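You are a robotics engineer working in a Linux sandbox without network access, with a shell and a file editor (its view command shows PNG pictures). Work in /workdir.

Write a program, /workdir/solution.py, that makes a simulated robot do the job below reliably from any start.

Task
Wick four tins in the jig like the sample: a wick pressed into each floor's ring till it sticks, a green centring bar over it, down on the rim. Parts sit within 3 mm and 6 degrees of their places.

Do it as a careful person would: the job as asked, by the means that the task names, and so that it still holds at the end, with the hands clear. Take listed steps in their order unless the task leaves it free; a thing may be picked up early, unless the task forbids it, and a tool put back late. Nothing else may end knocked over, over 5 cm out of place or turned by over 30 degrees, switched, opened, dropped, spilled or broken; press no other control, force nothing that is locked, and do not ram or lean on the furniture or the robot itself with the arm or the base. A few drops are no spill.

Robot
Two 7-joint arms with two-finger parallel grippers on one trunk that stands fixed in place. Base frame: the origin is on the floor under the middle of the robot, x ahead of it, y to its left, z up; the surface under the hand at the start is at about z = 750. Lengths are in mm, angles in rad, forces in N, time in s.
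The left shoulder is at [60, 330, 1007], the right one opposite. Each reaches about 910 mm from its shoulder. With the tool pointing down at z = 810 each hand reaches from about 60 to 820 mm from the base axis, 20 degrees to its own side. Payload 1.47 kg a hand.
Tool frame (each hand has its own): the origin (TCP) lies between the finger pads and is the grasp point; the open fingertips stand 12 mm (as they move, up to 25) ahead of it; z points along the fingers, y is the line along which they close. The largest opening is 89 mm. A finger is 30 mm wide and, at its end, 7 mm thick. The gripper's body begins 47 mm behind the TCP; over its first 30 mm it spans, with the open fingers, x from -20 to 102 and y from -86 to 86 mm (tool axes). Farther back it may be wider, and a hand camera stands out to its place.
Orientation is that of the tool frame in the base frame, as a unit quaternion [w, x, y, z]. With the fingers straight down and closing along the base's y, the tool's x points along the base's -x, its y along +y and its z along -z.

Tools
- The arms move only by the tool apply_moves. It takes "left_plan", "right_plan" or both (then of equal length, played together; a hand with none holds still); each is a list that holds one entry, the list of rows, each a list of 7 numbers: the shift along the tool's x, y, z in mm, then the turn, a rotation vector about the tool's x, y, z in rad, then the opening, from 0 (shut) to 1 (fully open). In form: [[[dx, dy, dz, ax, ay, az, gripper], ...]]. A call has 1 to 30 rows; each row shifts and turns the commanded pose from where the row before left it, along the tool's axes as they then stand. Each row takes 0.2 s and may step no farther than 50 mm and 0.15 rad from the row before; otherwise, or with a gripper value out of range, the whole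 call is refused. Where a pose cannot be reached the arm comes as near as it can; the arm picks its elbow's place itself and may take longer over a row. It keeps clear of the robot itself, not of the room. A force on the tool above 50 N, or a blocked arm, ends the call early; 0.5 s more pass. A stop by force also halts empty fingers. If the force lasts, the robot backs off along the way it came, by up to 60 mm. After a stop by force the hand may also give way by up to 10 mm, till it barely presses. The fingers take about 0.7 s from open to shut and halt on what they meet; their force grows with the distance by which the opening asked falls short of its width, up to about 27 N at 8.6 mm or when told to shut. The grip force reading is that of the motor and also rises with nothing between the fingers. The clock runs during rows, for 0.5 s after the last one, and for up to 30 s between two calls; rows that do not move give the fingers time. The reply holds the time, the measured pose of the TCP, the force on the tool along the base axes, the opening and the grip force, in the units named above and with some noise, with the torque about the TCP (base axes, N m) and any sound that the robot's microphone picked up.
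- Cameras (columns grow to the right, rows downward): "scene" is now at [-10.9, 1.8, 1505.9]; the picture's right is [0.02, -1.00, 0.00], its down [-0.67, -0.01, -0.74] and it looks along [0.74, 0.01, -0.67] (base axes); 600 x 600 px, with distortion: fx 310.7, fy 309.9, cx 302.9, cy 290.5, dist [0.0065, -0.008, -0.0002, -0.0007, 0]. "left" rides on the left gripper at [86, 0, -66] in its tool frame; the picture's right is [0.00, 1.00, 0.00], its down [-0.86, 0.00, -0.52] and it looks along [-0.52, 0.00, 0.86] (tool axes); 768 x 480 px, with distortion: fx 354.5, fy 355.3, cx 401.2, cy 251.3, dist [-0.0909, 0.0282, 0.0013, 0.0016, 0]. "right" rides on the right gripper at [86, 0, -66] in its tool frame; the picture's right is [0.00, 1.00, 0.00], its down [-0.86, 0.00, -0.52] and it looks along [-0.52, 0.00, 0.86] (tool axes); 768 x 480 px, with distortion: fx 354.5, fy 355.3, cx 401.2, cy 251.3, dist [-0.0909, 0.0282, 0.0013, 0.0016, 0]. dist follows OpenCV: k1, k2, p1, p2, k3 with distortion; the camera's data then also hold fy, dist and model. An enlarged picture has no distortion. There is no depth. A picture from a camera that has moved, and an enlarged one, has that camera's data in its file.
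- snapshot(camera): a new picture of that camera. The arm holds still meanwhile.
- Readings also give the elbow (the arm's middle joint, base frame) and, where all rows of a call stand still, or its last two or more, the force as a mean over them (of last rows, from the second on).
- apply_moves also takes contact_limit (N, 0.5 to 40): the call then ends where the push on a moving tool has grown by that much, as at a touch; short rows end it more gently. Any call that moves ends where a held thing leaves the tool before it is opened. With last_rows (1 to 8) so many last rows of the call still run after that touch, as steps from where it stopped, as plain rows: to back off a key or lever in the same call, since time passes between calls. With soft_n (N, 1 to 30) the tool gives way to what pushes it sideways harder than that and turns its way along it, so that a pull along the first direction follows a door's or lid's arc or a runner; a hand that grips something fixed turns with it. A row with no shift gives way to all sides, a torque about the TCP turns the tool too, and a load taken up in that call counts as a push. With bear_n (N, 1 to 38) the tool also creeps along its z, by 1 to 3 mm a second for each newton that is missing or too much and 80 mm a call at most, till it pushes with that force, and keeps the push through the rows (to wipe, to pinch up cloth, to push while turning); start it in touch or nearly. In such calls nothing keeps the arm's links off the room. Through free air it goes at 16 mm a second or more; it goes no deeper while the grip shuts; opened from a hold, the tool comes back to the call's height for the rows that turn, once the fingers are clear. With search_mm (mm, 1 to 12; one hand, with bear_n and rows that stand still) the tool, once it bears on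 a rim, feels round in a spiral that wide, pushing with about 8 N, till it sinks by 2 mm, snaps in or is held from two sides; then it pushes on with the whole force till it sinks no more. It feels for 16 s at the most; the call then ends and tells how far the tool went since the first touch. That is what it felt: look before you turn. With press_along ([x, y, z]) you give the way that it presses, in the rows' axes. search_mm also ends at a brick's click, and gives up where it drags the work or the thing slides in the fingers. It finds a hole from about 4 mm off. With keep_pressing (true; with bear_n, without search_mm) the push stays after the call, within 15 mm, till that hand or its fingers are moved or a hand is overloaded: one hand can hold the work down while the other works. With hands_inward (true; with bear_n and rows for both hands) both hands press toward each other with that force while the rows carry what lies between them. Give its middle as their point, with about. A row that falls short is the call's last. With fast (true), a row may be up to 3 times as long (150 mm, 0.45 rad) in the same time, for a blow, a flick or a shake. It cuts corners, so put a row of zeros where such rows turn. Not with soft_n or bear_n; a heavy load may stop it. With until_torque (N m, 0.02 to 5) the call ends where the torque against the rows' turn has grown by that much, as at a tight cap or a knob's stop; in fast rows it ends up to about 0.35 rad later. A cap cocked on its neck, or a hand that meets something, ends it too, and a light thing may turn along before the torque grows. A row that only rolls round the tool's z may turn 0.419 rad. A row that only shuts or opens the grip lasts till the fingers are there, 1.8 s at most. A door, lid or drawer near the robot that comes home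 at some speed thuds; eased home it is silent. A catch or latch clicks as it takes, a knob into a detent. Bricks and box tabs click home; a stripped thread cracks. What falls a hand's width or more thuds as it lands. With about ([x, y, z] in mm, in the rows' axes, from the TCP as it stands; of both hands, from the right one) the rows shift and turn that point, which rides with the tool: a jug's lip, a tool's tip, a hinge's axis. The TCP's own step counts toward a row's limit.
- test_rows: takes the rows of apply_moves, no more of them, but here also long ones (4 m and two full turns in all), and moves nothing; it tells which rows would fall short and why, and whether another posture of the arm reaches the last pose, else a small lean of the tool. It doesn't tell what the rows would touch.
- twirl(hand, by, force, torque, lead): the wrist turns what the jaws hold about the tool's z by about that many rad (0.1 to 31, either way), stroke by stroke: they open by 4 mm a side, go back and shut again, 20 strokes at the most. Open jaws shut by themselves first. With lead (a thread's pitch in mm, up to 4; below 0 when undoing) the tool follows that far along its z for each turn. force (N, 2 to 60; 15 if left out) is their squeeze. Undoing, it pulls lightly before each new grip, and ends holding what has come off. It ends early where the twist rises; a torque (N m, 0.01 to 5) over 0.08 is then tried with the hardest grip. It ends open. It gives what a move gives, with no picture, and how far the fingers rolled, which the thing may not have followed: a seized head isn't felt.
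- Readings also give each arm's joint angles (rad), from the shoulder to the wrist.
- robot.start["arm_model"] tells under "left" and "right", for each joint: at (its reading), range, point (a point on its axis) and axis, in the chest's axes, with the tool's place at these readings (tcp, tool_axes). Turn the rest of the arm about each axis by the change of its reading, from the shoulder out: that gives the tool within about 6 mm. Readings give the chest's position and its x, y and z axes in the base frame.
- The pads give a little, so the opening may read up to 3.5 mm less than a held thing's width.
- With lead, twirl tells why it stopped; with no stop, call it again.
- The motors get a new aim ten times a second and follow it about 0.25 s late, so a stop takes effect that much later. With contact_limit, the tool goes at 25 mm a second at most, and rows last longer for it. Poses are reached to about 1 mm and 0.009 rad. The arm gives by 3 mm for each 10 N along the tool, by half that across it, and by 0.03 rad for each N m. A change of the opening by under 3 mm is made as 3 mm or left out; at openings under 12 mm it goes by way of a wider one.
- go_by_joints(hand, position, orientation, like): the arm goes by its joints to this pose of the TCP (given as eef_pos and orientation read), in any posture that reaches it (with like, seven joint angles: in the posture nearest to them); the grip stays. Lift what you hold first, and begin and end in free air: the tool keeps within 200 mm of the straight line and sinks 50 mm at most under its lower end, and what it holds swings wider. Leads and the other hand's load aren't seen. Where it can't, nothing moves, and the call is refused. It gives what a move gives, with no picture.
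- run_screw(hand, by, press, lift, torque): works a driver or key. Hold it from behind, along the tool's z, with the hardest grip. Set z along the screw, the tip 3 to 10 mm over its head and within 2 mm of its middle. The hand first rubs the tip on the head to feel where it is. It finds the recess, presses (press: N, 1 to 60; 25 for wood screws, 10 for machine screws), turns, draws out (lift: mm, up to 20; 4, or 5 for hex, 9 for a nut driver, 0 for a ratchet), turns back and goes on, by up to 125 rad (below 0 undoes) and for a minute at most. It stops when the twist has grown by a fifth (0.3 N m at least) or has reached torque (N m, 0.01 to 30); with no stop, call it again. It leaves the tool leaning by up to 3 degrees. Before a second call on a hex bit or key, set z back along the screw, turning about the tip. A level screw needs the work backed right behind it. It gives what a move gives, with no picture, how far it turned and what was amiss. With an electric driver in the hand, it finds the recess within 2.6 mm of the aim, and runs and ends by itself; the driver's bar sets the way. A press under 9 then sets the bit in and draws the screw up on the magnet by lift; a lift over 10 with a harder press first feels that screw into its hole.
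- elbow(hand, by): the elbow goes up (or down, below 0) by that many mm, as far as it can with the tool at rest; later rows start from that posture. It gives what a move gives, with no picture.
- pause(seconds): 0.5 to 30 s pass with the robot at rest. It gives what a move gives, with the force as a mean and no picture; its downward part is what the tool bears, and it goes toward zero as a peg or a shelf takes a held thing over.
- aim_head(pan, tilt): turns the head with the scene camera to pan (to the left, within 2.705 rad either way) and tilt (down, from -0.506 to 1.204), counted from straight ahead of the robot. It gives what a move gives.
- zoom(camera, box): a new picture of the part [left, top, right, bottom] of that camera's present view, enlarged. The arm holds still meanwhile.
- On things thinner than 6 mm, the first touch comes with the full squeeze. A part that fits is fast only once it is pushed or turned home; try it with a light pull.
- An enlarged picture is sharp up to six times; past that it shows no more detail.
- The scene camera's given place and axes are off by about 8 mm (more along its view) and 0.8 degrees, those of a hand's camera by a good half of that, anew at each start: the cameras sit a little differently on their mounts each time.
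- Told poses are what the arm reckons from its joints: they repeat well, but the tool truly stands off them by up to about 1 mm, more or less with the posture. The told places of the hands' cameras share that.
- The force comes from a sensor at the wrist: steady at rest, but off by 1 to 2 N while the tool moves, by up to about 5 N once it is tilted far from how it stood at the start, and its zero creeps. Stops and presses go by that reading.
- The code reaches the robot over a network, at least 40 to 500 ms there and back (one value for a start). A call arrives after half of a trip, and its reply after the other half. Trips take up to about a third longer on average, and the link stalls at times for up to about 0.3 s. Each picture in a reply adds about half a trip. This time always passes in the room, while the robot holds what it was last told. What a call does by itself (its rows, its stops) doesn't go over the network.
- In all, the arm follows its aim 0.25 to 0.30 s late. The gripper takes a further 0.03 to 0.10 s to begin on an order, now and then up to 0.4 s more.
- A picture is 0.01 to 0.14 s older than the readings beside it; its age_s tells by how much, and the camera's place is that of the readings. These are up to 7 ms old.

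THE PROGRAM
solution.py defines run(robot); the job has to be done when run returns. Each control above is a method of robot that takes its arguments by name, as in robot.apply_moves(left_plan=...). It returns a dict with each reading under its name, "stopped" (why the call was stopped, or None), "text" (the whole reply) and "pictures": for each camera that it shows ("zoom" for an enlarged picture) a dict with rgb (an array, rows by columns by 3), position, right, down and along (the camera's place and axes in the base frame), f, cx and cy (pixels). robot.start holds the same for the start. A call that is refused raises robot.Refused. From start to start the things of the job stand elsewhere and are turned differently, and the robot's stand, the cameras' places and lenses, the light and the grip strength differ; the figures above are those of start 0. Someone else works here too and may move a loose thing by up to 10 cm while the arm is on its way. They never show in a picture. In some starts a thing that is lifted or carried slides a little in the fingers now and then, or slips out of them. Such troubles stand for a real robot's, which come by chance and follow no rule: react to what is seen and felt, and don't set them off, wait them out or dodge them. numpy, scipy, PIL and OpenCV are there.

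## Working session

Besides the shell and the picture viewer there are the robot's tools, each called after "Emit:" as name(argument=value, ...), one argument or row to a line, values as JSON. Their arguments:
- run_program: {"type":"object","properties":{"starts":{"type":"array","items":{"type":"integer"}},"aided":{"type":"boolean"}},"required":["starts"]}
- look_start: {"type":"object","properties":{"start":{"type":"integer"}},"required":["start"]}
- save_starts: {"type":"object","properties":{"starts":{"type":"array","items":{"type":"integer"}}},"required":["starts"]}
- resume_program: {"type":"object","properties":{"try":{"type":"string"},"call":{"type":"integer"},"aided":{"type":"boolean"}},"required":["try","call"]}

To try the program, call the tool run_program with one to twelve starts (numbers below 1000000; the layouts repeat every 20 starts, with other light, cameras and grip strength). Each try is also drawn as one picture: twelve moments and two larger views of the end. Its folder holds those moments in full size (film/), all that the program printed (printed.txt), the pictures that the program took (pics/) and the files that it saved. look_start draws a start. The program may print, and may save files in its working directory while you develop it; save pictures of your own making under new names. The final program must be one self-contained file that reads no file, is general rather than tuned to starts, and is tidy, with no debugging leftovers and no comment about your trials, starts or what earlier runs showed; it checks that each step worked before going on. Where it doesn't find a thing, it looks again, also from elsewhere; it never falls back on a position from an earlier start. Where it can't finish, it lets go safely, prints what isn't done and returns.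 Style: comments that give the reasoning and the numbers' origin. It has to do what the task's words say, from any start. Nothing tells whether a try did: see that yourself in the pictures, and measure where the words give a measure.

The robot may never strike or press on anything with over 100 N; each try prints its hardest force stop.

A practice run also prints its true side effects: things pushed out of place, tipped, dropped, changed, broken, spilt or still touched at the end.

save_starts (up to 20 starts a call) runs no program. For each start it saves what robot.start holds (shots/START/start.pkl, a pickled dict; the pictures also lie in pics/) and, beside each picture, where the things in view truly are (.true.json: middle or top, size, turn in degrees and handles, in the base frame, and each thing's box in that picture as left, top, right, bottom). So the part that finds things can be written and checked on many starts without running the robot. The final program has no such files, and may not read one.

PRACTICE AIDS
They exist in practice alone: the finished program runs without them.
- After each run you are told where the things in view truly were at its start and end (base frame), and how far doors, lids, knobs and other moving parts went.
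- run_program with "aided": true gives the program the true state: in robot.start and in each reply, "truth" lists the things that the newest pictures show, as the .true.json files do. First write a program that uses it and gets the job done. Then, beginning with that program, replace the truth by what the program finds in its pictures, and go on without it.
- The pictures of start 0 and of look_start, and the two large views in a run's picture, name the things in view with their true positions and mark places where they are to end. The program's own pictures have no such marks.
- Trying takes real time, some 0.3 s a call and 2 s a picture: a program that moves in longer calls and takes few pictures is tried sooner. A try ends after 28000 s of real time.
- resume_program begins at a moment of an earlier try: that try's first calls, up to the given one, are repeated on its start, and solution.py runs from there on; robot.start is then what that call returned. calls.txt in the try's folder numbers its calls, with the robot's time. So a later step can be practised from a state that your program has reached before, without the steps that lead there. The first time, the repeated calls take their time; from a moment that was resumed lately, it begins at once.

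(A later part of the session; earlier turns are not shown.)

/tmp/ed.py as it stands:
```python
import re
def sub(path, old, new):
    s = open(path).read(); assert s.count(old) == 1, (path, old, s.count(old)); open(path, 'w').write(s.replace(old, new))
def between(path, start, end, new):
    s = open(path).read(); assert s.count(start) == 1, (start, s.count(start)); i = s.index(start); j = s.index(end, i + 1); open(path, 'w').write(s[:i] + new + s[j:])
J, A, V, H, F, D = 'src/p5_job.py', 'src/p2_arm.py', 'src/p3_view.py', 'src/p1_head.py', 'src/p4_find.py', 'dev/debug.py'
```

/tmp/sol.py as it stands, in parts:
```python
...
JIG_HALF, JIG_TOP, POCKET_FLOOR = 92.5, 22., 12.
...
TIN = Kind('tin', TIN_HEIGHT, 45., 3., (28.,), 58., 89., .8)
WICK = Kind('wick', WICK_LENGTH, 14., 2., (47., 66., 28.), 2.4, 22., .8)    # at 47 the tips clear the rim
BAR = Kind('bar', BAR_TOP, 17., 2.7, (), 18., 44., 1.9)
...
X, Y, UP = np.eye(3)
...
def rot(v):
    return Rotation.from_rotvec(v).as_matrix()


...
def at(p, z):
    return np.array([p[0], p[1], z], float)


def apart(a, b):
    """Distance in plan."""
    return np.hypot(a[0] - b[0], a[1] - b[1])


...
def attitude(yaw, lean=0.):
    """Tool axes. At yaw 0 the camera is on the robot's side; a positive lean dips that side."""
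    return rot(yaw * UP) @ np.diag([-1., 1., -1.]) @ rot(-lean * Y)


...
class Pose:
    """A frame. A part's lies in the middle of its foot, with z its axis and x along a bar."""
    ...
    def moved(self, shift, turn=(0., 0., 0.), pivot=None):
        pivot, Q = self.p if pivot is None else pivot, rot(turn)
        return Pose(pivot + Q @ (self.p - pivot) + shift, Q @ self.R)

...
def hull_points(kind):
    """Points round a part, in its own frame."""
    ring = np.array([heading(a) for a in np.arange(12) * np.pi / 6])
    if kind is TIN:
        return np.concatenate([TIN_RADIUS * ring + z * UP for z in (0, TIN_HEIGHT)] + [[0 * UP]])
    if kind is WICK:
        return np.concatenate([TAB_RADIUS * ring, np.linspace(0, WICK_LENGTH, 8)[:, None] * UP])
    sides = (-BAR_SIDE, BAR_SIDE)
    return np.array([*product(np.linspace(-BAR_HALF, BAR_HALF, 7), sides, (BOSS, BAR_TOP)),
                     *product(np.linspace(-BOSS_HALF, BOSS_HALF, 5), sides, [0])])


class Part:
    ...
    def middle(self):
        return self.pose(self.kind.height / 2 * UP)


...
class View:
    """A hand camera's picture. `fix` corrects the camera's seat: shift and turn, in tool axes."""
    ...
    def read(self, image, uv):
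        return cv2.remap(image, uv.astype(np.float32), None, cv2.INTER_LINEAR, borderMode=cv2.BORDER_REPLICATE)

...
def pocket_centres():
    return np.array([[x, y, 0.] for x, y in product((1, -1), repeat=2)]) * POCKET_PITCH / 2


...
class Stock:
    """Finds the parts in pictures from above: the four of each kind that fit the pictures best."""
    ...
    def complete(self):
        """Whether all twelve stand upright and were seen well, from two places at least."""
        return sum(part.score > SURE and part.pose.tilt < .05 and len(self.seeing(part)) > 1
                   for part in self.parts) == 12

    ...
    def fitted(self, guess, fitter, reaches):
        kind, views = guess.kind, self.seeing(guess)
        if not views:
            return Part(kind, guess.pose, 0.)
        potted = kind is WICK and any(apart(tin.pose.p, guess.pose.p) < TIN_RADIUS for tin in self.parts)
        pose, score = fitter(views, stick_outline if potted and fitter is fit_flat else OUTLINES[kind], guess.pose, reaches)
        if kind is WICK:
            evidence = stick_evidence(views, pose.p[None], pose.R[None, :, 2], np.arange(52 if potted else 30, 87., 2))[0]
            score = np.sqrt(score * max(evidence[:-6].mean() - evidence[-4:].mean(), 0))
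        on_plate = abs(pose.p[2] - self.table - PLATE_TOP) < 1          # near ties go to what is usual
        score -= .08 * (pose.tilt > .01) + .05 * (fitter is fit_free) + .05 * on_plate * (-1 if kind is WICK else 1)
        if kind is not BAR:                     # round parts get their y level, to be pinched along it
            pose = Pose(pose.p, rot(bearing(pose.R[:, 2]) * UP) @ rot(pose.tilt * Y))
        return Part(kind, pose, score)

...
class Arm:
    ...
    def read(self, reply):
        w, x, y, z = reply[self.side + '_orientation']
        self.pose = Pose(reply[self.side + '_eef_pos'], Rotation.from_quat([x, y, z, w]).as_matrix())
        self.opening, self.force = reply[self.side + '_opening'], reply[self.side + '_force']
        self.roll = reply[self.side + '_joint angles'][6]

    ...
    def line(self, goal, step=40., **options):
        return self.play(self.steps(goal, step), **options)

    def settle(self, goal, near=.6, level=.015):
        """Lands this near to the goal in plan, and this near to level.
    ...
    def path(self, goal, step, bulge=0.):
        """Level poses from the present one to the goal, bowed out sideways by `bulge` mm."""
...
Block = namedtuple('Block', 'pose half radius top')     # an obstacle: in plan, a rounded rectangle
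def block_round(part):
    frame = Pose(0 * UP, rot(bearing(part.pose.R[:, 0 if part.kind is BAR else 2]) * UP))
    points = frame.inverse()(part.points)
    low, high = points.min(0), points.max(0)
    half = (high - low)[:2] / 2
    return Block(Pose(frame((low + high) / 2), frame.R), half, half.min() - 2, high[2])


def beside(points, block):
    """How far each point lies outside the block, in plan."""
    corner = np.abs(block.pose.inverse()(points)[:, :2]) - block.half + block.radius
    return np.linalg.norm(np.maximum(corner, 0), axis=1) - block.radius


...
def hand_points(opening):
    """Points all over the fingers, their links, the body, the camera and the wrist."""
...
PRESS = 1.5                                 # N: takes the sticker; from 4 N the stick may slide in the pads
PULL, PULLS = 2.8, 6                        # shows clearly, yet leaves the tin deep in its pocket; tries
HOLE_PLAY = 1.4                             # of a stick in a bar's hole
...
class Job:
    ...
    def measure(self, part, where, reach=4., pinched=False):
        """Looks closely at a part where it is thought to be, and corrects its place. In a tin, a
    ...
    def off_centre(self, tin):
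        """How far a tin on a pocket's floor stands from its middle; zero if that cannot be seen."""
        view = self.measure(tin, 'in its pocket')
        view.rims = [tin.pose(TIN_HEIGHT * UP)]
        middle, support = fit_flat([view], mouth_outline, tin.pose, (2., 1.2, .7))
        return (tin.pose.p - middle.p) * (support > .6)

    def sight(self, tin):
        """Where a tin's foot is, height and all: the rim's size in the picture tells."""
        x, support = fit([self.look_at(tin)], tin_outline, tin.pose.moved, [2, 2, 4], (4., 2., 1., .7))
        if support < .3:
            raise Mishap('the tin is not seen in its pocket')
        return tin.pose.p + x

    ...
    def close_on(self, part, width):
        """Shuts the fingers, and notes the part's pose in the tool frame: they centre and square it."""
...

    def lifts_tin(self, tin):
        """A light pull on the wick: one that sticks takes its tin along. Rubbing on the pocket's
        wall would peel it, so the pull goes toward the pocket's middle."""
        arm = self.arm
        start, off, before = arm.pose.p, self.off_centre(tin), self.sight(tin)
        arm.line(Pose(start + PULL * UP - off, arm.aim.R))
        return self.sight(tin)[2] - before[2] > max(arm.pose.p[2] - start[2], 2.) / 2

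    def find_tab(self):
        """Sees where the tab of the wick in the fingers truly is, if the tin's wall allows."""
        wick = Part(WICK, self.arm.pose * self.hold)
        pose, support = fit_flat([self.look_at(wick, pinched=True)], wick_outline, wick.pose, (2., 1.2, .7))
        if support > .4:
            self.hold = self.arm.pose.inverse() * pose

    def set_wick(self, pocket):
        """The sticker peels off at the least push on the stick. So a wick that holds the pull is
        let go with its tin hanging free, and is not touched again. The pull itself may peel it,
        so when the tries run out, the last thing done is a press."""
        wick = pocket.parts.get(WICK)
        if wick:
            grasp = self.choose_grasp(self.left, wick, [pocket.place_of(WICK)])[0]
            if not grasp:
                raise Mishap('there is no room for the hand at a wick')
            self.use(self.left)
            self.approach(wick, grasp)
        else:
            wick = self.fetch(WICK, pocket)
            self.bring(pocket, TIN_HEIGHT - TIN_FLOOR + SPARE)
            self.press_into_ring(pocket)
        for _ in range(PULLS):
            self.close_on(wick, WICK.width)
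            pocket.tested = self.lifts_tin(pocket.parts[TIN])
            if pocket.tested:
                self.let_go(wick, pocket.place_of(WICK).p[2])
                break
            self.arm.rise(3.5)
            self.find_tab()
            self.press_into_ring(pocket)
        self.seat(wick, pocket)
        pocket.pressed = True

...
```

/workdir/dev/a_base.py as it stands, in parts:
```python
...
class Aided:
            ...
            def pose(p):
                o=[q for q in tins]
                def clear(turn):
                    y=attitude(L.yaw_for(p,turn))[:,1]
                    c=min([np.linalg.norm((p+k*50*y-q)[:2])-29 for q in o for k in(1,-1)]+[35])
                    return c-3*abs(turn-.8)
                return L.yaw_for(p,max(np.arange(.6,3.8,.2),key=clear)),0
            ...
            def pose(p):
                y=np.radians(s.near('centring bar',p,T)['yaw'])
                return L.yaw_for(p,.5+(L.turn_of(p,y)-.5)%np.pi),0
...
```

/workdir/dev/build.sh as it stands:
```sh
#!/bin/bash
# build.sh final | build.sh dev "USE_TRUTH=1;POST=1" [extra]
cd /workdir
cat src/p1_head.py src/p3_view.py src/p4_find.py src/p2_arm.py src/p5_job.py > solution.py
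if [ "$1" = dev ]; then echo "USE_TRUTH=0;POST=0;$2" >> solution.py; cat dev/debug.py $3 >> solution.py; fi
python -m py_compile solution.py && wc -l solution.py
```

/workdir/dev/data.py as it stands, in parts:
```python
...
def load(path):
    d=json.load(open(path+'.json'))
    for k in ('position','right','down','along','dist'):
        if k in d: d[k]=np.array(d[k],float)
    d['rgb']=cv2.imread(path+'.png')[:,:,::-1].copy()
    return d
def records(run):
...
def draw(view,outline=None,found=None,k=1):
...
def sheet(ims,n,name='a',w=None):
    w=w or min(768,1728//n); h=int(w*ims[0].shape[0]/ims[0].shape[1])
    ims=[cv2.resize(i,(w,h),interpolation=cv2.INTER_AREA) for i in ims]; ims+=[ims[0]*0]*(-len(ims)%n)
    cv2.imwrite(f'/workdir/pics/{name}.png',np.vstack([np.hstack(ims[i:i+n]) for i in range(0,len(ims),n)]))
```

```bash
cd /workdir; cat > /tmp/e.py <<'E'
exec(open('/tmp/ed.py').read())
sub(F, '''        if kind is not BAR:                     # round parts get their y level''', '''        if kind is TIN and min(apart(pose.p, centre) for centre in self.jig(pocket_centres())) < 4:
            score *= 1.2                        # a bar may hide that much of its rim
        if kind is not BAR:                     # round parts get their y level''')
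sub(F, '''        if kind is WICK:
            guesses += [Part(WICK, tin.pose.moved''', '''        if kind is TIN:
            guesses += [Part(TIN, Pose(at(centre, self.table + POCKET_FLOOR))) for centre in self.jig(pocket_centres())]
        if kind is WICK:
            guesses += [Part(WICK, tin.pose.moved''')
between(J, '    def lifts_tin(self, tin):', '    def find_tab(', '''    def line_up(self, wick, tin):
        """The shutting pads push the stick to their middle, and its tin with it. A push against the
        pocket's wall peels the sticker, so the hand goes where the tin will end up clear of it."""
        arm, across = self.arm, self.arm.pose.R[:, 1]
        self.measure(wick, 'between the fingers', 3.)
        miss = (wick.pose.p - self.off_centre(tin) - arm.pose.p) @ across - PADS_MEET
        arm.settle(Pose(arm.pose.p + miss * across, arm.aim.R), .4)

    def lifts_tin(self, tin):
        """A light pull on the wick: one that sticks takes its tin along. Rubbing on the pocket's
        wall would peel it too, so the pull goes toward the pocket's middle."""
        arm = self.arm
        start, off, before = arm.pose.p, self.off_centre(tin), self.sight(tin)
        arm.line(Pose(start + PULL * UP - off, arm.aim.R))
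        return self.sight(tin)[2] - before[2] > max(arm.pose.p[2] - start[2], 2.) / 2

''')
sub(J, '''        for _ in range(PULLS):
            self.close_on(wick, WICK.width)
''', '''        for _ in range(PULLS):
            self.line_up(wick, pocket.parts[TIN])
            self.close_on(wick, WICK.width)
''')
sub(J, "PULL, PULLS = 2.8, 6  ", "PADS_MEET = .4                              # along the tool's y: one finger leads a little\nPULL, PULLS = 2.8, 8  ")
E
python /tmp/e.py; dev/build.sh final; cp solution.py /tmp/sol.py; cat > dev/t27.py <<'E'
import sys; sys.path[:0]=['/tmp','/workdir/dev']
from sol import *
from data import *
for run in sys.argv[1:]:
    ms=records(run); groups=[]
    for m in ms:
        if m['tag']=='scan' and m['jig'] and m['side']=='left':
            if groups and m['n']-groups[-1][-1]['n']<8: groups[-1].append(m)
            else: groups.append([m])
    s=run
    for g in (groups[0],groups[-1]):
        g=g[:10]; m=g[0]; jig=Pose(m['jig'][:3],rot(m['jig'][3]*UP))
        views=[View(load(a['file']),Pose(a['p'],a['R']),a['opening'],np.array(a['fix'])) for a in g]
        st=Stock(views,jig)
        for v in views: v.rims=[]
        sc=[st.fitted(Part(TIN,Pose(at(c,st.table+POCKET_FLOOR))),fit_flat,(5.,3.,2.)).score for c in jig(pocket_centres())]
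        s+=f" {np.round(sc,2)} {st.complete()}"
    print(s)
E
python dev/t27.py 055_start3 057_start6 057_start13 058_start3
```

```text
1551 solution.py
055_start3 [0.09 0.08 0.07 0.08] False [0.7  0.62 0.86 0.74] False
057_start6 [0.06 0.07 0.08 0.04] True [0.87 0.87 0.83 0.87] True
057_start13 [0.08 0.13 0.04 0.06] True [0.85 0.77 0.85 0.89] True
058_start3 [0.09 0.07 0.08 0.08] True [0.9  0.74 0.89 0.86] True
```

```bash
cd /workdir; sed -i 's/score \*= 1.2                        # a bar may hide that much of its rim/score *= 1.3                        # a bar may hide a quarter of its rim/' src/p4_find.py; dev/build.sh dev "POST=1"
```

```text
1676 solution.py
```

Emit:
run_program(
  starts=[15,19,59,5],
  aided=true,
)

```text
start 15: the program ran to its end; ended at 1590 s after 1009 calls; force stops 0; side effects: none; picture: runs/063_start15/film.png
truly, at the start (base frame, mm): wicking jig middle [513.0, 103.0, 761.0], turned 179.0 degrees; candle tin middle [445.0, 389.0, 771.0], turned 75.0 degrees; tabbed wick middle [590.0, -61.0, 796.0], turned -89.0 degrees; centring bar middle [472.0, -18.0, 758.0], turned 5.0 degrees; candle tin middle [500.0, 263.0, 771.0], turned -27.0 degrees; tabbed wick middle [591.0, -99.0, 796.0], turned -89.0 degrees; centring bar middle [446.0, -105.0, 758.0], turned 172.0 degrees; candle tin middle [555.0, 368.0, 771.0], turned -28.0 degrees; tabbed wick middle [591.0, -137.0, 796.0], turned -89.0 degrees; centring bar middle [523.0, -128.0, 758.0], turned -108.0 degrees; candle tin middle [553.0, 558.0, 771.0], turned -102.0 degrees; tabbed wick middle [592.0, -175.0, 796.0], turned -89.0 degrees; centring bar middle [419.0, -175.0, 758.0], turned 172.0 degrees; wick plate middle [588.0, -118.0, 754.0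], turned -89.0 degrees
truly, at the end (base frame, mm): wicking jig middle [513.0, 103.0, 761.0], turned 179.0 degrees; candle tin middle [466.0, 152.0, 783.0], turned 57.0 degrees; tabbed wick middle [561.0, 150.0, 803.0], turned -137.0 degrees; centring bar middle [563.0, 149.0, 806.0], turned 87.0 degrees; candle tin middle [562.0, 150.0, 783.0], turned -30.0 degrees; tabbed wick middle [466.0, 152.0, 803.0], turned -134.0 degrees; centring bar middle [467.0, 151.0, 806.0], turned -89.0 degrees; candle tin middle [560.0, 54.0, 783.0], turned -65.0 degrees; tabbed wick middle [560.0, 54.0, 803.0], turned -76.0 degrees; centring bar middle [561.0, 54.0, 806.0], turned -92.0 degrees; candle tin middle [465.0, 56.0, 783.0], turned -160.0 degrees; tabbed wick middle [465.0, 56.0, 803.0], turned -53.0 degrees; centring bar middle [464.0, 56.0, 806.0], turned -90.0 degrees; wick plate middle [588.0, -118.0, 754.0], turned -89.0 degrees; sample board middle [718.0, 172.0, 793.0], turned -101.0 degrees; metal sheet middle [779.0, -138.0, 751.0], turned -93.0 degrees
Looking again, since the tin is not between the fingers.
Looking again, since the hand met something on its way to the bar.
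Looking again, since the hand met something on its way to the bar.
Looking again, since the hand met something on its way to the bar.
Looking again, since the hand met something on its way to the bar.
Looking again, since the hand met something on its way to the bar.
All four tins are wicked.
presses  cp cp cp 1+ 2+ 3+ 4+ cp cp cp cp cp cp cp cp cp cp cp |1- 1+ |2+ |3+ |4+ cp t 1409.2 cpu 195
bonds  S(0.0,0.0) S(0.0,0.0) S(0.0,0.0) S(0.0,0.0)

start 19: the program ran to its end; ended at 786 s after 731 calls; force stops 0; side effects: none; picture: runs/063_start19/film.png
truly, at the start (base frame, mm): wicking jig middle [515.0, 140.0, 761.0], turned -90.0 degrees; candle tin middle [331.0, 216.0, 771.0], turned -157.0 degrees; tabbed wick middle [523.0, -27.0, 796.0], turned -89.0 degrees; centring bar middle [369.0, 104.0, 758.0], turned 113.0 degrees; candle tin middle [489.0, 405.0, 771.0], turned -144.0 degrees; tabbed wick middle [524.0, -65.0, 796.0], turned -89.0 degrees; centring bar middle [365.0, -165.0, 758.0], turned 75.0 degrees; candle tin middle [482.0, 306.0, 771.0], turned -73.0 degrees; tabbed wick middle [524.0, -103.0, 796.0], turned -89.0 degrees; centring bar middle [427.0, -119.0, 758.0], turned 73.0 degrees; candle tin middle [393.0, 401.0, 771.0], turned 89.0 degrees; tabbed wick middle [525.0, -141.0, 796.0], turned -89.0 degrees; centring bar middle [404.0, -32.0, 758.0], turned 156.0 degrees; wick plate middle [521.0, -84.0, 754.0], turned -89.0 degrees; sample board middle [735.0, 157.0, 793.0], turned -94.0 degrees; metal sheet middle [729.0, -138.0, 751.0], turned -93.0 degrees
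truly, at the end (base frame, mm): wicking jig middle [516.0, 140.0, 761.0], turned -90.0 degrees; candle tin middle [565.0, 187.0, 789.0], turned -145.0 degrees; tabbed wick middle [561.0, 188.0, 809.0], turned -135.0 degrees; centring bar middle [561.0, 188.0, 811.0], turned 86.0 degrees; candle tin middle [469.0, 93.0, 783.0], turned 171.0 degrees; tabbed wick middle [469.0, 188.0, 803.0], turned -124.0 degrees; centring bar middle [469.0, 92.0, 806.0], turned 90.0 degrees; candle tin middle [468.0, 188.0, 783.0], turned -83.0 degrees; tabbed wick middle [564.0, 91.0, 803.0], turned -152.0 degrees; centring bar middle [564.0, 91.0, 806.0], turned 89.0 degrees; candle tin middle [563.0, 92.0, 783.0], turned 44.0 degrees; tabbed wick middle [469.0, 93.0, 803.0], turned -76.0 degrees; centring bar middle [469.0, 187.0, 806.0], turned -91.0 degrees; wick plate middle [521.0, -83.0, 754.0], turned -89.0 degrees; sample board middle [735.0, 157.0, 793.0], turned -94.0 degrees; candle jar middle [789.0, -51.0, 798.0], turned -20.0 degrees
truly, parts that move: spray button slides from 0 (shut) to 4 (open) mm: -0 at the start, -0 to -0 on the way, -0 at the end
All four tins are wicked.
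presses  1+ 2- 2+ 3+ 4+ |1+ |2+ |3+ |4- 4- 4+ t 658.7 cpu 56
bonds  ! S(0.0,0.0) S(0.0,0.0) S(0.0,0.0)

start 59: the program ran to its end; ended at 926 s after 743 calls; force stops 0; side effects: none; picture: runs/063_start59/film.png
truly, at the start (base frame, mm): wicking jig middle [515.0, 140.0, 761.0], turned -90.0 degrees; candle tin middle [331.0, 216.0, 771.0], turned -157.0 degrees; tabbed wick middle [523.0, -27.0, 796.0], turned -89.0 degrees; centring bar middle [369.0, 104.0, 758.0], turned 113.0 degrees; candle tin middle [489.0, 405.0, 771.0], turned -144.0 degrees; tabbed wick middle [524.0, -65.0, 796.0], turned -89.0 degrees; centring bar middle [365.0, -165.0, 758.0], turned 75.0 degrees; candle tin middle [482.0, 306.0, 771.0], turned -73.0 degrees; tabbed wick middle [524.0, -103.0, 796.0], turned -89.0 degrees; centring bar middle [427.0, -119.0, 758.0], turned 73.0 degrees; candle tin middle [393.0, 401.0, 771.0], turned 89.0 degrees; tabbed wick middle [525.0, -141.0, 796.0], turned -89.0 degrees; centring bar middle [404.0, -32.0, 758.0], turned 156.0 degrees; wick plate middle [521.0, -84.0, 754.0], turned -89.0 degrees; sample board middle [735.0, 157.0, 793.0], turned -94.0 degrees; spray button middle [825.0, 206.0, 854.0], slid to -0.0 (shut 0.0, open 4.0)
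truly, at the end (base frame, mm): wicking jig middle [515.0, 140.0, 761.0], turned -90.0 degrees; candle tin middle [563.0, 187.0, 783.0], turned -146.0 degrees; tabbed wick middle [564.0, 188.0, 803.0], turned -141.0 degrees; centring bar middle [564.0, 187.0, 806.0], turned 91.0 degrees; candle tin middle [469.0, 92.0, 783.0], turned 171.0 degrees; tabbed wick middle [468.0, 188.0, 803.0], turned -133.0 degrees; centring bar middle [469.0, 91.0, 806.0], turned 90.0 degrees; candle tin middle [468.0, 187.0, 783.0], turned -80.0 degrees; tabbed wick middle [563.0, 91.0, 803.0], turned -150.0 degrees; centring bar middle [565.0, 92.0, 806.0], turned 90.0 degrees; candle tin middle [563.0, 92.0, 783.0], turned 45.0 degrees; tabbed wick middle [469.0, 93.0, 803.0], turned -74.0 degrees; centring bar middle [467.0, 187.0, 806.0], turned -89.0 degrees; wick plate middle [521.0, -84.0, 754.0], turned -89.0 degrees; sample board middle [735.0, 157.0, 793.0], turned -94.0 degrees; candle jar middle [789.0, -51.0, 798.0], turned -20.0 degrees
truly, parts that move: spray button slides from 0 (shut) to 4 (open) mm: -0 at the start, -0 to -0 on the way, -0 at the end
Looking again, since the bar is not between the fingers.
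All four tins are wicked.
presses  1+ 2+ 3+ 4+ |1+ |2+ |3+ |4- 4+ t 762.7 cpu 68
bonds  S(0.3,0.0) S(0.0,0.0) S(0.0,0.0) S(0.0,0.3)

start 5: the program ran to its end; ended at 1085 s after 779 calls; force stops 0; side effects: none; picture: runs/063_start5/film.png
truly, at the start (base frame, mm): wicking jig middle [549.0, 216.0, 761.0], turned -79.0 degrees; candle tin middle [608.0, 390.0, 771.0], turned 94.0 degrees; tabbed wick middle [630.0, 68.0, 796.0], turned -87.0 degrees; centring bar middle [539.0, 58.0, 758.0], turned 2.0 degrees; candle tin middle [616.0, 623.0, 771.0], turned 86.0 degrees; tabbed wick middle [632.0, 30.0, 796.0], turned -87.0 degrees; centring bar middle [449.0, 32.0, 758.0], turned 121.0 degrees; candle tin middle [583.0, 536.0, 771.0], turned -112.0 degrees; tabbed wick middle [634.0, -8.0, 796.0], turned -87.0 degrees; centring bar middle [517.0, -42.0, 758.0], turned 65.0 degrees; candle tin middle [479.0, 489.0, 771.0], turned 87.0 degrees; tabbed wick middle [637.0, -46.0, 796.0], turned -87.0 degrees; centring bar middle [449.0, -85.0, 758.0], turned -75.0 degrees; wick plate middle [630.0, 11.0, 754.0], turned -87.0 degrees
truly, at the end (base frame, mm): wicking jig middle [548.0, 216.0, 761.0], turned -79.0 degrees; candle tin middle [586.0, 271.0, 783.0], turned 94.0 degrees; tabbed wick middle [585.0, 270.0, 803.0], turned -103.0 degrees; centring bar middle [586.0, 271.0, 806.0], turned 100.0 degrees; candle tin middle [511.0, 161.0, 783.0], turned 34.0 degrees; tabbed wick middle [493.0, 253.0, 803.0], turned -119.0 degrees; centring bar middle [494.0, 253.0, 806.0], turned 100.0 degrees; candle tin middle [604.0, 178.0, 783.0], turned -155.0 degrees; tabbed wick middle [603.0, 178.0, 803.0], turned -136.0 degrees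; centring bar middle [602.0, 178.0, 806.0], turned 101.0 degrees; candle tin middle [493.0, 253.0, 783.0], turned 63.0 degrees; tabbed wick middle [511.0, 161.0, 803.0], turned -74.0 degrees; centring bar middle [512.0, 161.0, 806.0], turned -80.0 degrees; wick plate middle [629.0, 11.0, 754.0], turned -87.0 degrees; sample board middle [741.0, 342.0, 793.0], turned -71.0 degrees; metal sheet middle [829.0, -38.0, 751.0], turned -93.0 degrees
Looking again, since the tin is not between the fingers.
All four tins are wicked.
presses  cp 1+ 2- 2+ 3+ cp 4+ |1+ |2+ |3+ |4+ t 910.2 cpu 95
bonds  S(0.0,0.0) S(0.0,0.3) S(0.0,0.0) S(0.3,0.0)
```

```bash
cd /workdir; grep -B6 "^PM" runs/063_start19/log.txt | sed -E 's/ M=\[[^]]*\]//; s/ J=\[[^]]*\]//' | cut -c1-200; echo; n=$(grep -n "^!! approach bar" runs/063_start15/log.txt | head -1 | cut -d: -f1); sed -n "$((n-12)),$((n))p" runs/063_start15/log.txt | sed -E 's/ M=\[[^]]*\]//' | cut -c1-230; grep -E "^choose_grasp bar|^!! approach|change_post|^take_stock|^set_bar|^shift" runs/063_start15/log.txt | cut -c1-130 | uniq -c | tail -42
```

```text
    #644 l t=678.3 n=22 at=[565.0, 190.0, 878.6] F=[-0.1, 0.5, 0.4] op=67.3 tl=[-3, 0]  
    #645 l t=679.7 n=4 at=[565.0, 189.8, 806.1] F=[-0.3, 0.8, 0.3] op=67.3 tl=[-6, 0]  
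    #646 l t=680.7 n=2 at=[564.8, 191.2, 806.3] F=[0.0, 0.4, 0.1] op=67.3 tl=[-3, 0]  
    #647 l t=681.7 n=2 at=[564.7, 190.1, 806.3] F=[-0.1, 0.6, 0.0] op=67.3 tl=[-3, 0]  
    #648 l t=683.2 n=1 at=[564.4, 190.4, 806.4] F=[-0.6, 0.5, 0.5] op=57.8 tl=[-6, 0]  
    #649 l t=685.0 n=7 at=[564.1, 189.3, 889.1] F=[-0.5, 0.5, -0.1] op=0.0 tl=[1, 4]  stopped in row 6 (left hand): the held thing left the tool; the commanded pose is now the 
PM the left arm stopped in row 6 (left hand): the held thing left the tool

    #416 l t=670.8 n=2 at=[465.1, 56.2, 893.4] F=[-0.2, -0.3, -0.3] op=16.0 tl=[0, -2] J=[ 0.   0.2  0.6  2.1 -0.1  0.9 -2.3]  
    #417 PIC survey
    #419 l t=674.5 n=10 at=[464.9, 56.1, 893.1] F=[-0.3, 0.1, 0.0] op=16.0 tl=[-1, -1] J=[ 0.1  0.2  0.5  2.1 -0.1  0.9 -1. ]  
    #420 PIC survey
survey (0.1s): stick [0.27, -0.41] sup=1.00
set_wick (1.0s): 
choose_grasp bar (0.3s): left [487.2 -16.6 781.4] turn 0.77 lean -0.30 jaws 28.0 goal [561.4 149.9 796.2]
    #422 l t=678.9 n=12 at=[486.9, -16.5, 877.8] F=[0.3, 0.1, -0.2] op=28.0 tl=[-290, -27] J=[ 0.1  0.6  0.7  1.6 -0.2  1.3 -2.3]  
    #423 PIC measure bar where it was
measure bar where it was (0.0s): [bar [473.1 -18.  748.2] tilt 0.0 err [ 1.1  0.  -1.8] truetilt 0] x=[ 0.19 -0.12  0.  ] sup=0.84
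    #424 l t=680.5 n=1 at=[486.9, -16.1, 863.1] F=[-0.2, 0.2, -0.1] op=28.0 tl=[-290, -25] J=[ 0.1  0.6  0.7  1.6 -0.2  1.3 -2.3]  
    #425 l t=684.8 n=5 at=[486.8, -16.1, 789.1] F=[-0.1, 0.8, 1.1] op=28.0 tl=[-292, -23] J=[ 0.1  0.8  0.6  1.6 -0.2  1.1 -2.3] {'contact_limit': 5} stopped in row 5 (left hand): the force on the tool changed by as much as was as
!! approach bar: the hand met something on its way to the bar x=[ 0.19 -0.12  0.  ] sup=0.84
      1 change_posture left
      1 take_stock (41.7s): 
      1 !! approach tin: the tin is not between the fingers x=[-0.25 -1.13  0.  ] sup=0.01
      1 change_posture left
      1 take_stock (40.8s): 
      1 change_posture left
      1 choose_grasp bar (0.3s): left [487.2 -16.6 781.4] turn 0.77 lean -0.30 jaws 28.0 goal [561.4 149.9 796.2]
      1 !! approach bar: the hand met something on its way to the bar x=[ 0.19 -0.12  0.  ] sup=0.84
      1 change_posture left
      1 take_stock (15.2s): 
      1 choose_grasp bar (0.2s): left [487.3 -16.6 781.4] turn 0.77 lean -0.30 jaws 28.0 goal [561.2 150.2 796.2]
      1 !! approach bar: the hand met something on its way to the bar x=[ 0.17 -0.04  0.  ] sup=0.86
      2 change_posture left
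      1 take_stock (15.7s): 
      1 choose_grasp bar (0.3s): left [487.2 -16.6 781.4] turn 0.77 lean -0.30 jaws 28.0 goal [561.1 150.2 796.2]
      1 !! approach bar: the hand met something on its way to the bar x=[-0.04 -0.01  0.  ] sup=0.86
      2 change_posture left
      1 take_stock (14.3s): 
      1 choose_grasp bar (0.2s): left [489.  -16.2 780.8] turn 0.77 lean -0.40 jaws 28.0 goal [561.2 150.1 796.2]
      1 !! approach bar: the hand met something on its way to the bar x=[ 0.1  -0.39 -0.  ] sup=0.84
      2 change_posture left
      1 take_stock (11.6s): 
      1 choose_grasp bar (0.2s): left [487.3 -16.5 781.4] turn 0.77 lean -0.30 jaws 28.0 goal [561.1 150.1 796.2]
      1 !! approach bar: the hand met something on its way to the bar x=[-0.21  0.08  0.  ] sup=0.86
      2 change_posture left
      1 take_stock (14.4s): 
      1 choose_grasp bar (0.2s): left [480.  -17.3 780.8] turn 0.78 lean -0.40 jaws 28.0 goal [561.2 150.5 796.2]
      1 set_bar (1.0s): 
      1 choose_grasp bar (0.0s): left [ 445.9 -104.7  782.2] turn 0.70 lean -0.00 jaws 44.0 goal [467.1 152.8 796.2]
      1 set_bar (0.5s): 
      1 choose_grasp bar (0.0s): left [ 523.3 -127.8  782.2] turn 2.04 lean -0.00 jaws 44.0 goal [559.   55.1 796.2]
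      1 set_bar (0.4s): 
      1 choose_grasp bar (0.0s): left [ 419.1 -174.7  782.2] turn 0.81 lean -0.00 jaws 44.0 goal [464.2  57.2 796.2]
      1 set_bar (0.8s): 
      2 change_posture left
      1 take_stock (12.3s): 
      1 change_posture left
      1 take_stock (13.6s): 
```

```bash
cd /workdir; grep -B1 "^!! approach bar" runs/063_start15/log.txt | grep "#" | sed -E 's/ J=\[[^]]*\].*//' | cut -c1-150;  n=$(grep -n "^choose_grasp bar" runs/063_start15/log.txt | sed -n 6p | cut -d: -f1); sed -n "$((n)),$((n+9))p" runs/063_start15/log.txt | sed -E 's/ J=\[[^]]*\].*//' | cut -c1-150; cat > /tmp/t.py <<'E'
import sys; sys.path[:0]=['/tmp','/workdir/dev']
from sol import *
from data import *
ms=[m for m in records('063_start15') if m['tag'].startswith('measure bar between')]
m=ms[0]; im=load(m['file'])['rgb'][:,:,::-1]
jig=Pose(m['jig'][:3],rot(m['jig'][3]*UP)); print(jig.p,jig.yaw)
tool=Pose([486.8,-16.1,789.1],attitude(np.arctan2(-27,-290)+np.pi,-.3)); print(tool.R[:,2])
B={'jig':Block(jig,np.full(2,JIG_HALF),8.,jig.p[2]),'tin':block_round(Part(TIN,Pose([465,56,760.3]))),'wick':block_round(Part(WICK,Pose([465,56,763.3])))}
for dz in (0,-8):
  P=tool.moved(dz*UP)(hand_points(28.))
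  for k,b in B.items():
    d=np.maximum(beside(P,b),P[:,2]-b.top); i=d.argmin(); print(dz,k,d[i].round(1),hand_points(28.)[i].round(0))
E
python /tmp/t.py
```

```text
    #425 l t=684.8 n=5 at=[486.8, -16.1, 789.1] F=[-0.1, 0.8, 1.1] op=28.0 tl=[-292, -23] M=[0.0, 0.06, 0.0]
    #464 l t=753.9 n=5 at=[487.3, -16.6, 789.0] F=[0.2, 0.2, 0.7] op=28.0 tl=[-294, -28] M=[0.0, 0.09, 0.0]
    #505 l t=829.8 n=5 at=[486.7, -17.5, 788.9] F=[0.8, 0.1, -0.2] op=28.0 tl=[-292, -27] M=[-0.02, 0.12, -0.01]
    #546 l t=903.4 n=5 at=[488.3, -17.0, 788.3] F=[0.8, 0.2, -0.1] op=28.0 tl=[-390, -38] M=[-0.04, 0.12, 0.0]
    #587 l t=974.3 n=5 at=[488.3, -17.6, 782.7] F=[0.6, -0.4, -0.4] op=27.6 tl=[-288, -29] M=[-0.05, 0.12, 0.0]
choose_grasp bar (0.2s): left [480.  -17.3 780.8] turn 0.78 lean -0.40 jaws 28.0 goal [561.2 150.5 796.2]
    #625 l t=1040.5 n=23 at=[479.8, -17.7, 878.6] F=[0.2, -0.2, -0.5] op=28.0 tl=[-387, -39] M=[0.01, 0.08, -0.04]
    #626 PIC measure bar where it was
measure bar where it was (0.0s): [bar [472.9 -17.9 748.2] tilt 0.0 err [ 0.9  0.1 -1.8] truetilt 0] x=[-0.05  0.06  0.  ] sup=0.83
    #627 l t=1042.2 n=1 at=[478.8, -17.6, 863.1] F=[0.7, -0.1, 0.0] op=28.0 tl=[-389, -37] M=[0.02, 0.11, -0.03]
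    #628 l t=1046.3 n=5 at=[479.9, -17.2, 780.0] F=[0.8, 0.0, 0.0] op=28.0 tl=[-389, -37] M=[-0.01, 0.12, -0.02]
    #629 PIC measure bar between the fingers
measure bar between the fingers (0.0s): [bar [473.  -17.9 748.2] tilt 0.0 err [ 1.   0.1 -1.8] truetilt 0] x=[ 0.07 -0.05 -0.  ] sup=0.86
approach bar (0.1s): 
    #630 l t=1048.1 n=1 at=[479.9, -17.2, 780.2] F=[0.7, 0.1, -0.1] op=18.0 tl=[-389, -37] M=[-0.01, 0.11, -0.01]
[513.56588507 103.7404692  770.20755868] -0.01813279858329215
[-0.29424765 -0.02739547 -0.95533649]
0 jig 5.2 [-15.  22.  10.]
0 tin 4.8 [  4.  46. -18.]
0 wick 10.0 [ 19.  62. -56.]
-8 jig 2.2 [-15.  29.   4.]
-8 tin -0.4 [ 12.  46. -18.]
-8 wick 4.8 [ 32.  62. -56.]
```

```bash
cd /workdir; cat > /tmp/t.py <<'E'
import sys; sys.path[:0]=['/tmp','/workdir/dev']
from sol import *
from data import *
R=records('063_start15')
a=[m for m in R if m['tag'].startswith('measure bar between')][0]
b=[m for m in R if m['tag'].startswith('measure bar where')][0]
ims=[]
for m in (b,a):
    v=View(load(m['file']),Pose(m['p'],m['R']),m['opening'],np.array(m['fix'])); v.rgb=v.told['rgb']
    ims.append(draw(v))
sheet(ims,2)
E
python /tmp/t.py
```

```text
(no output)
```

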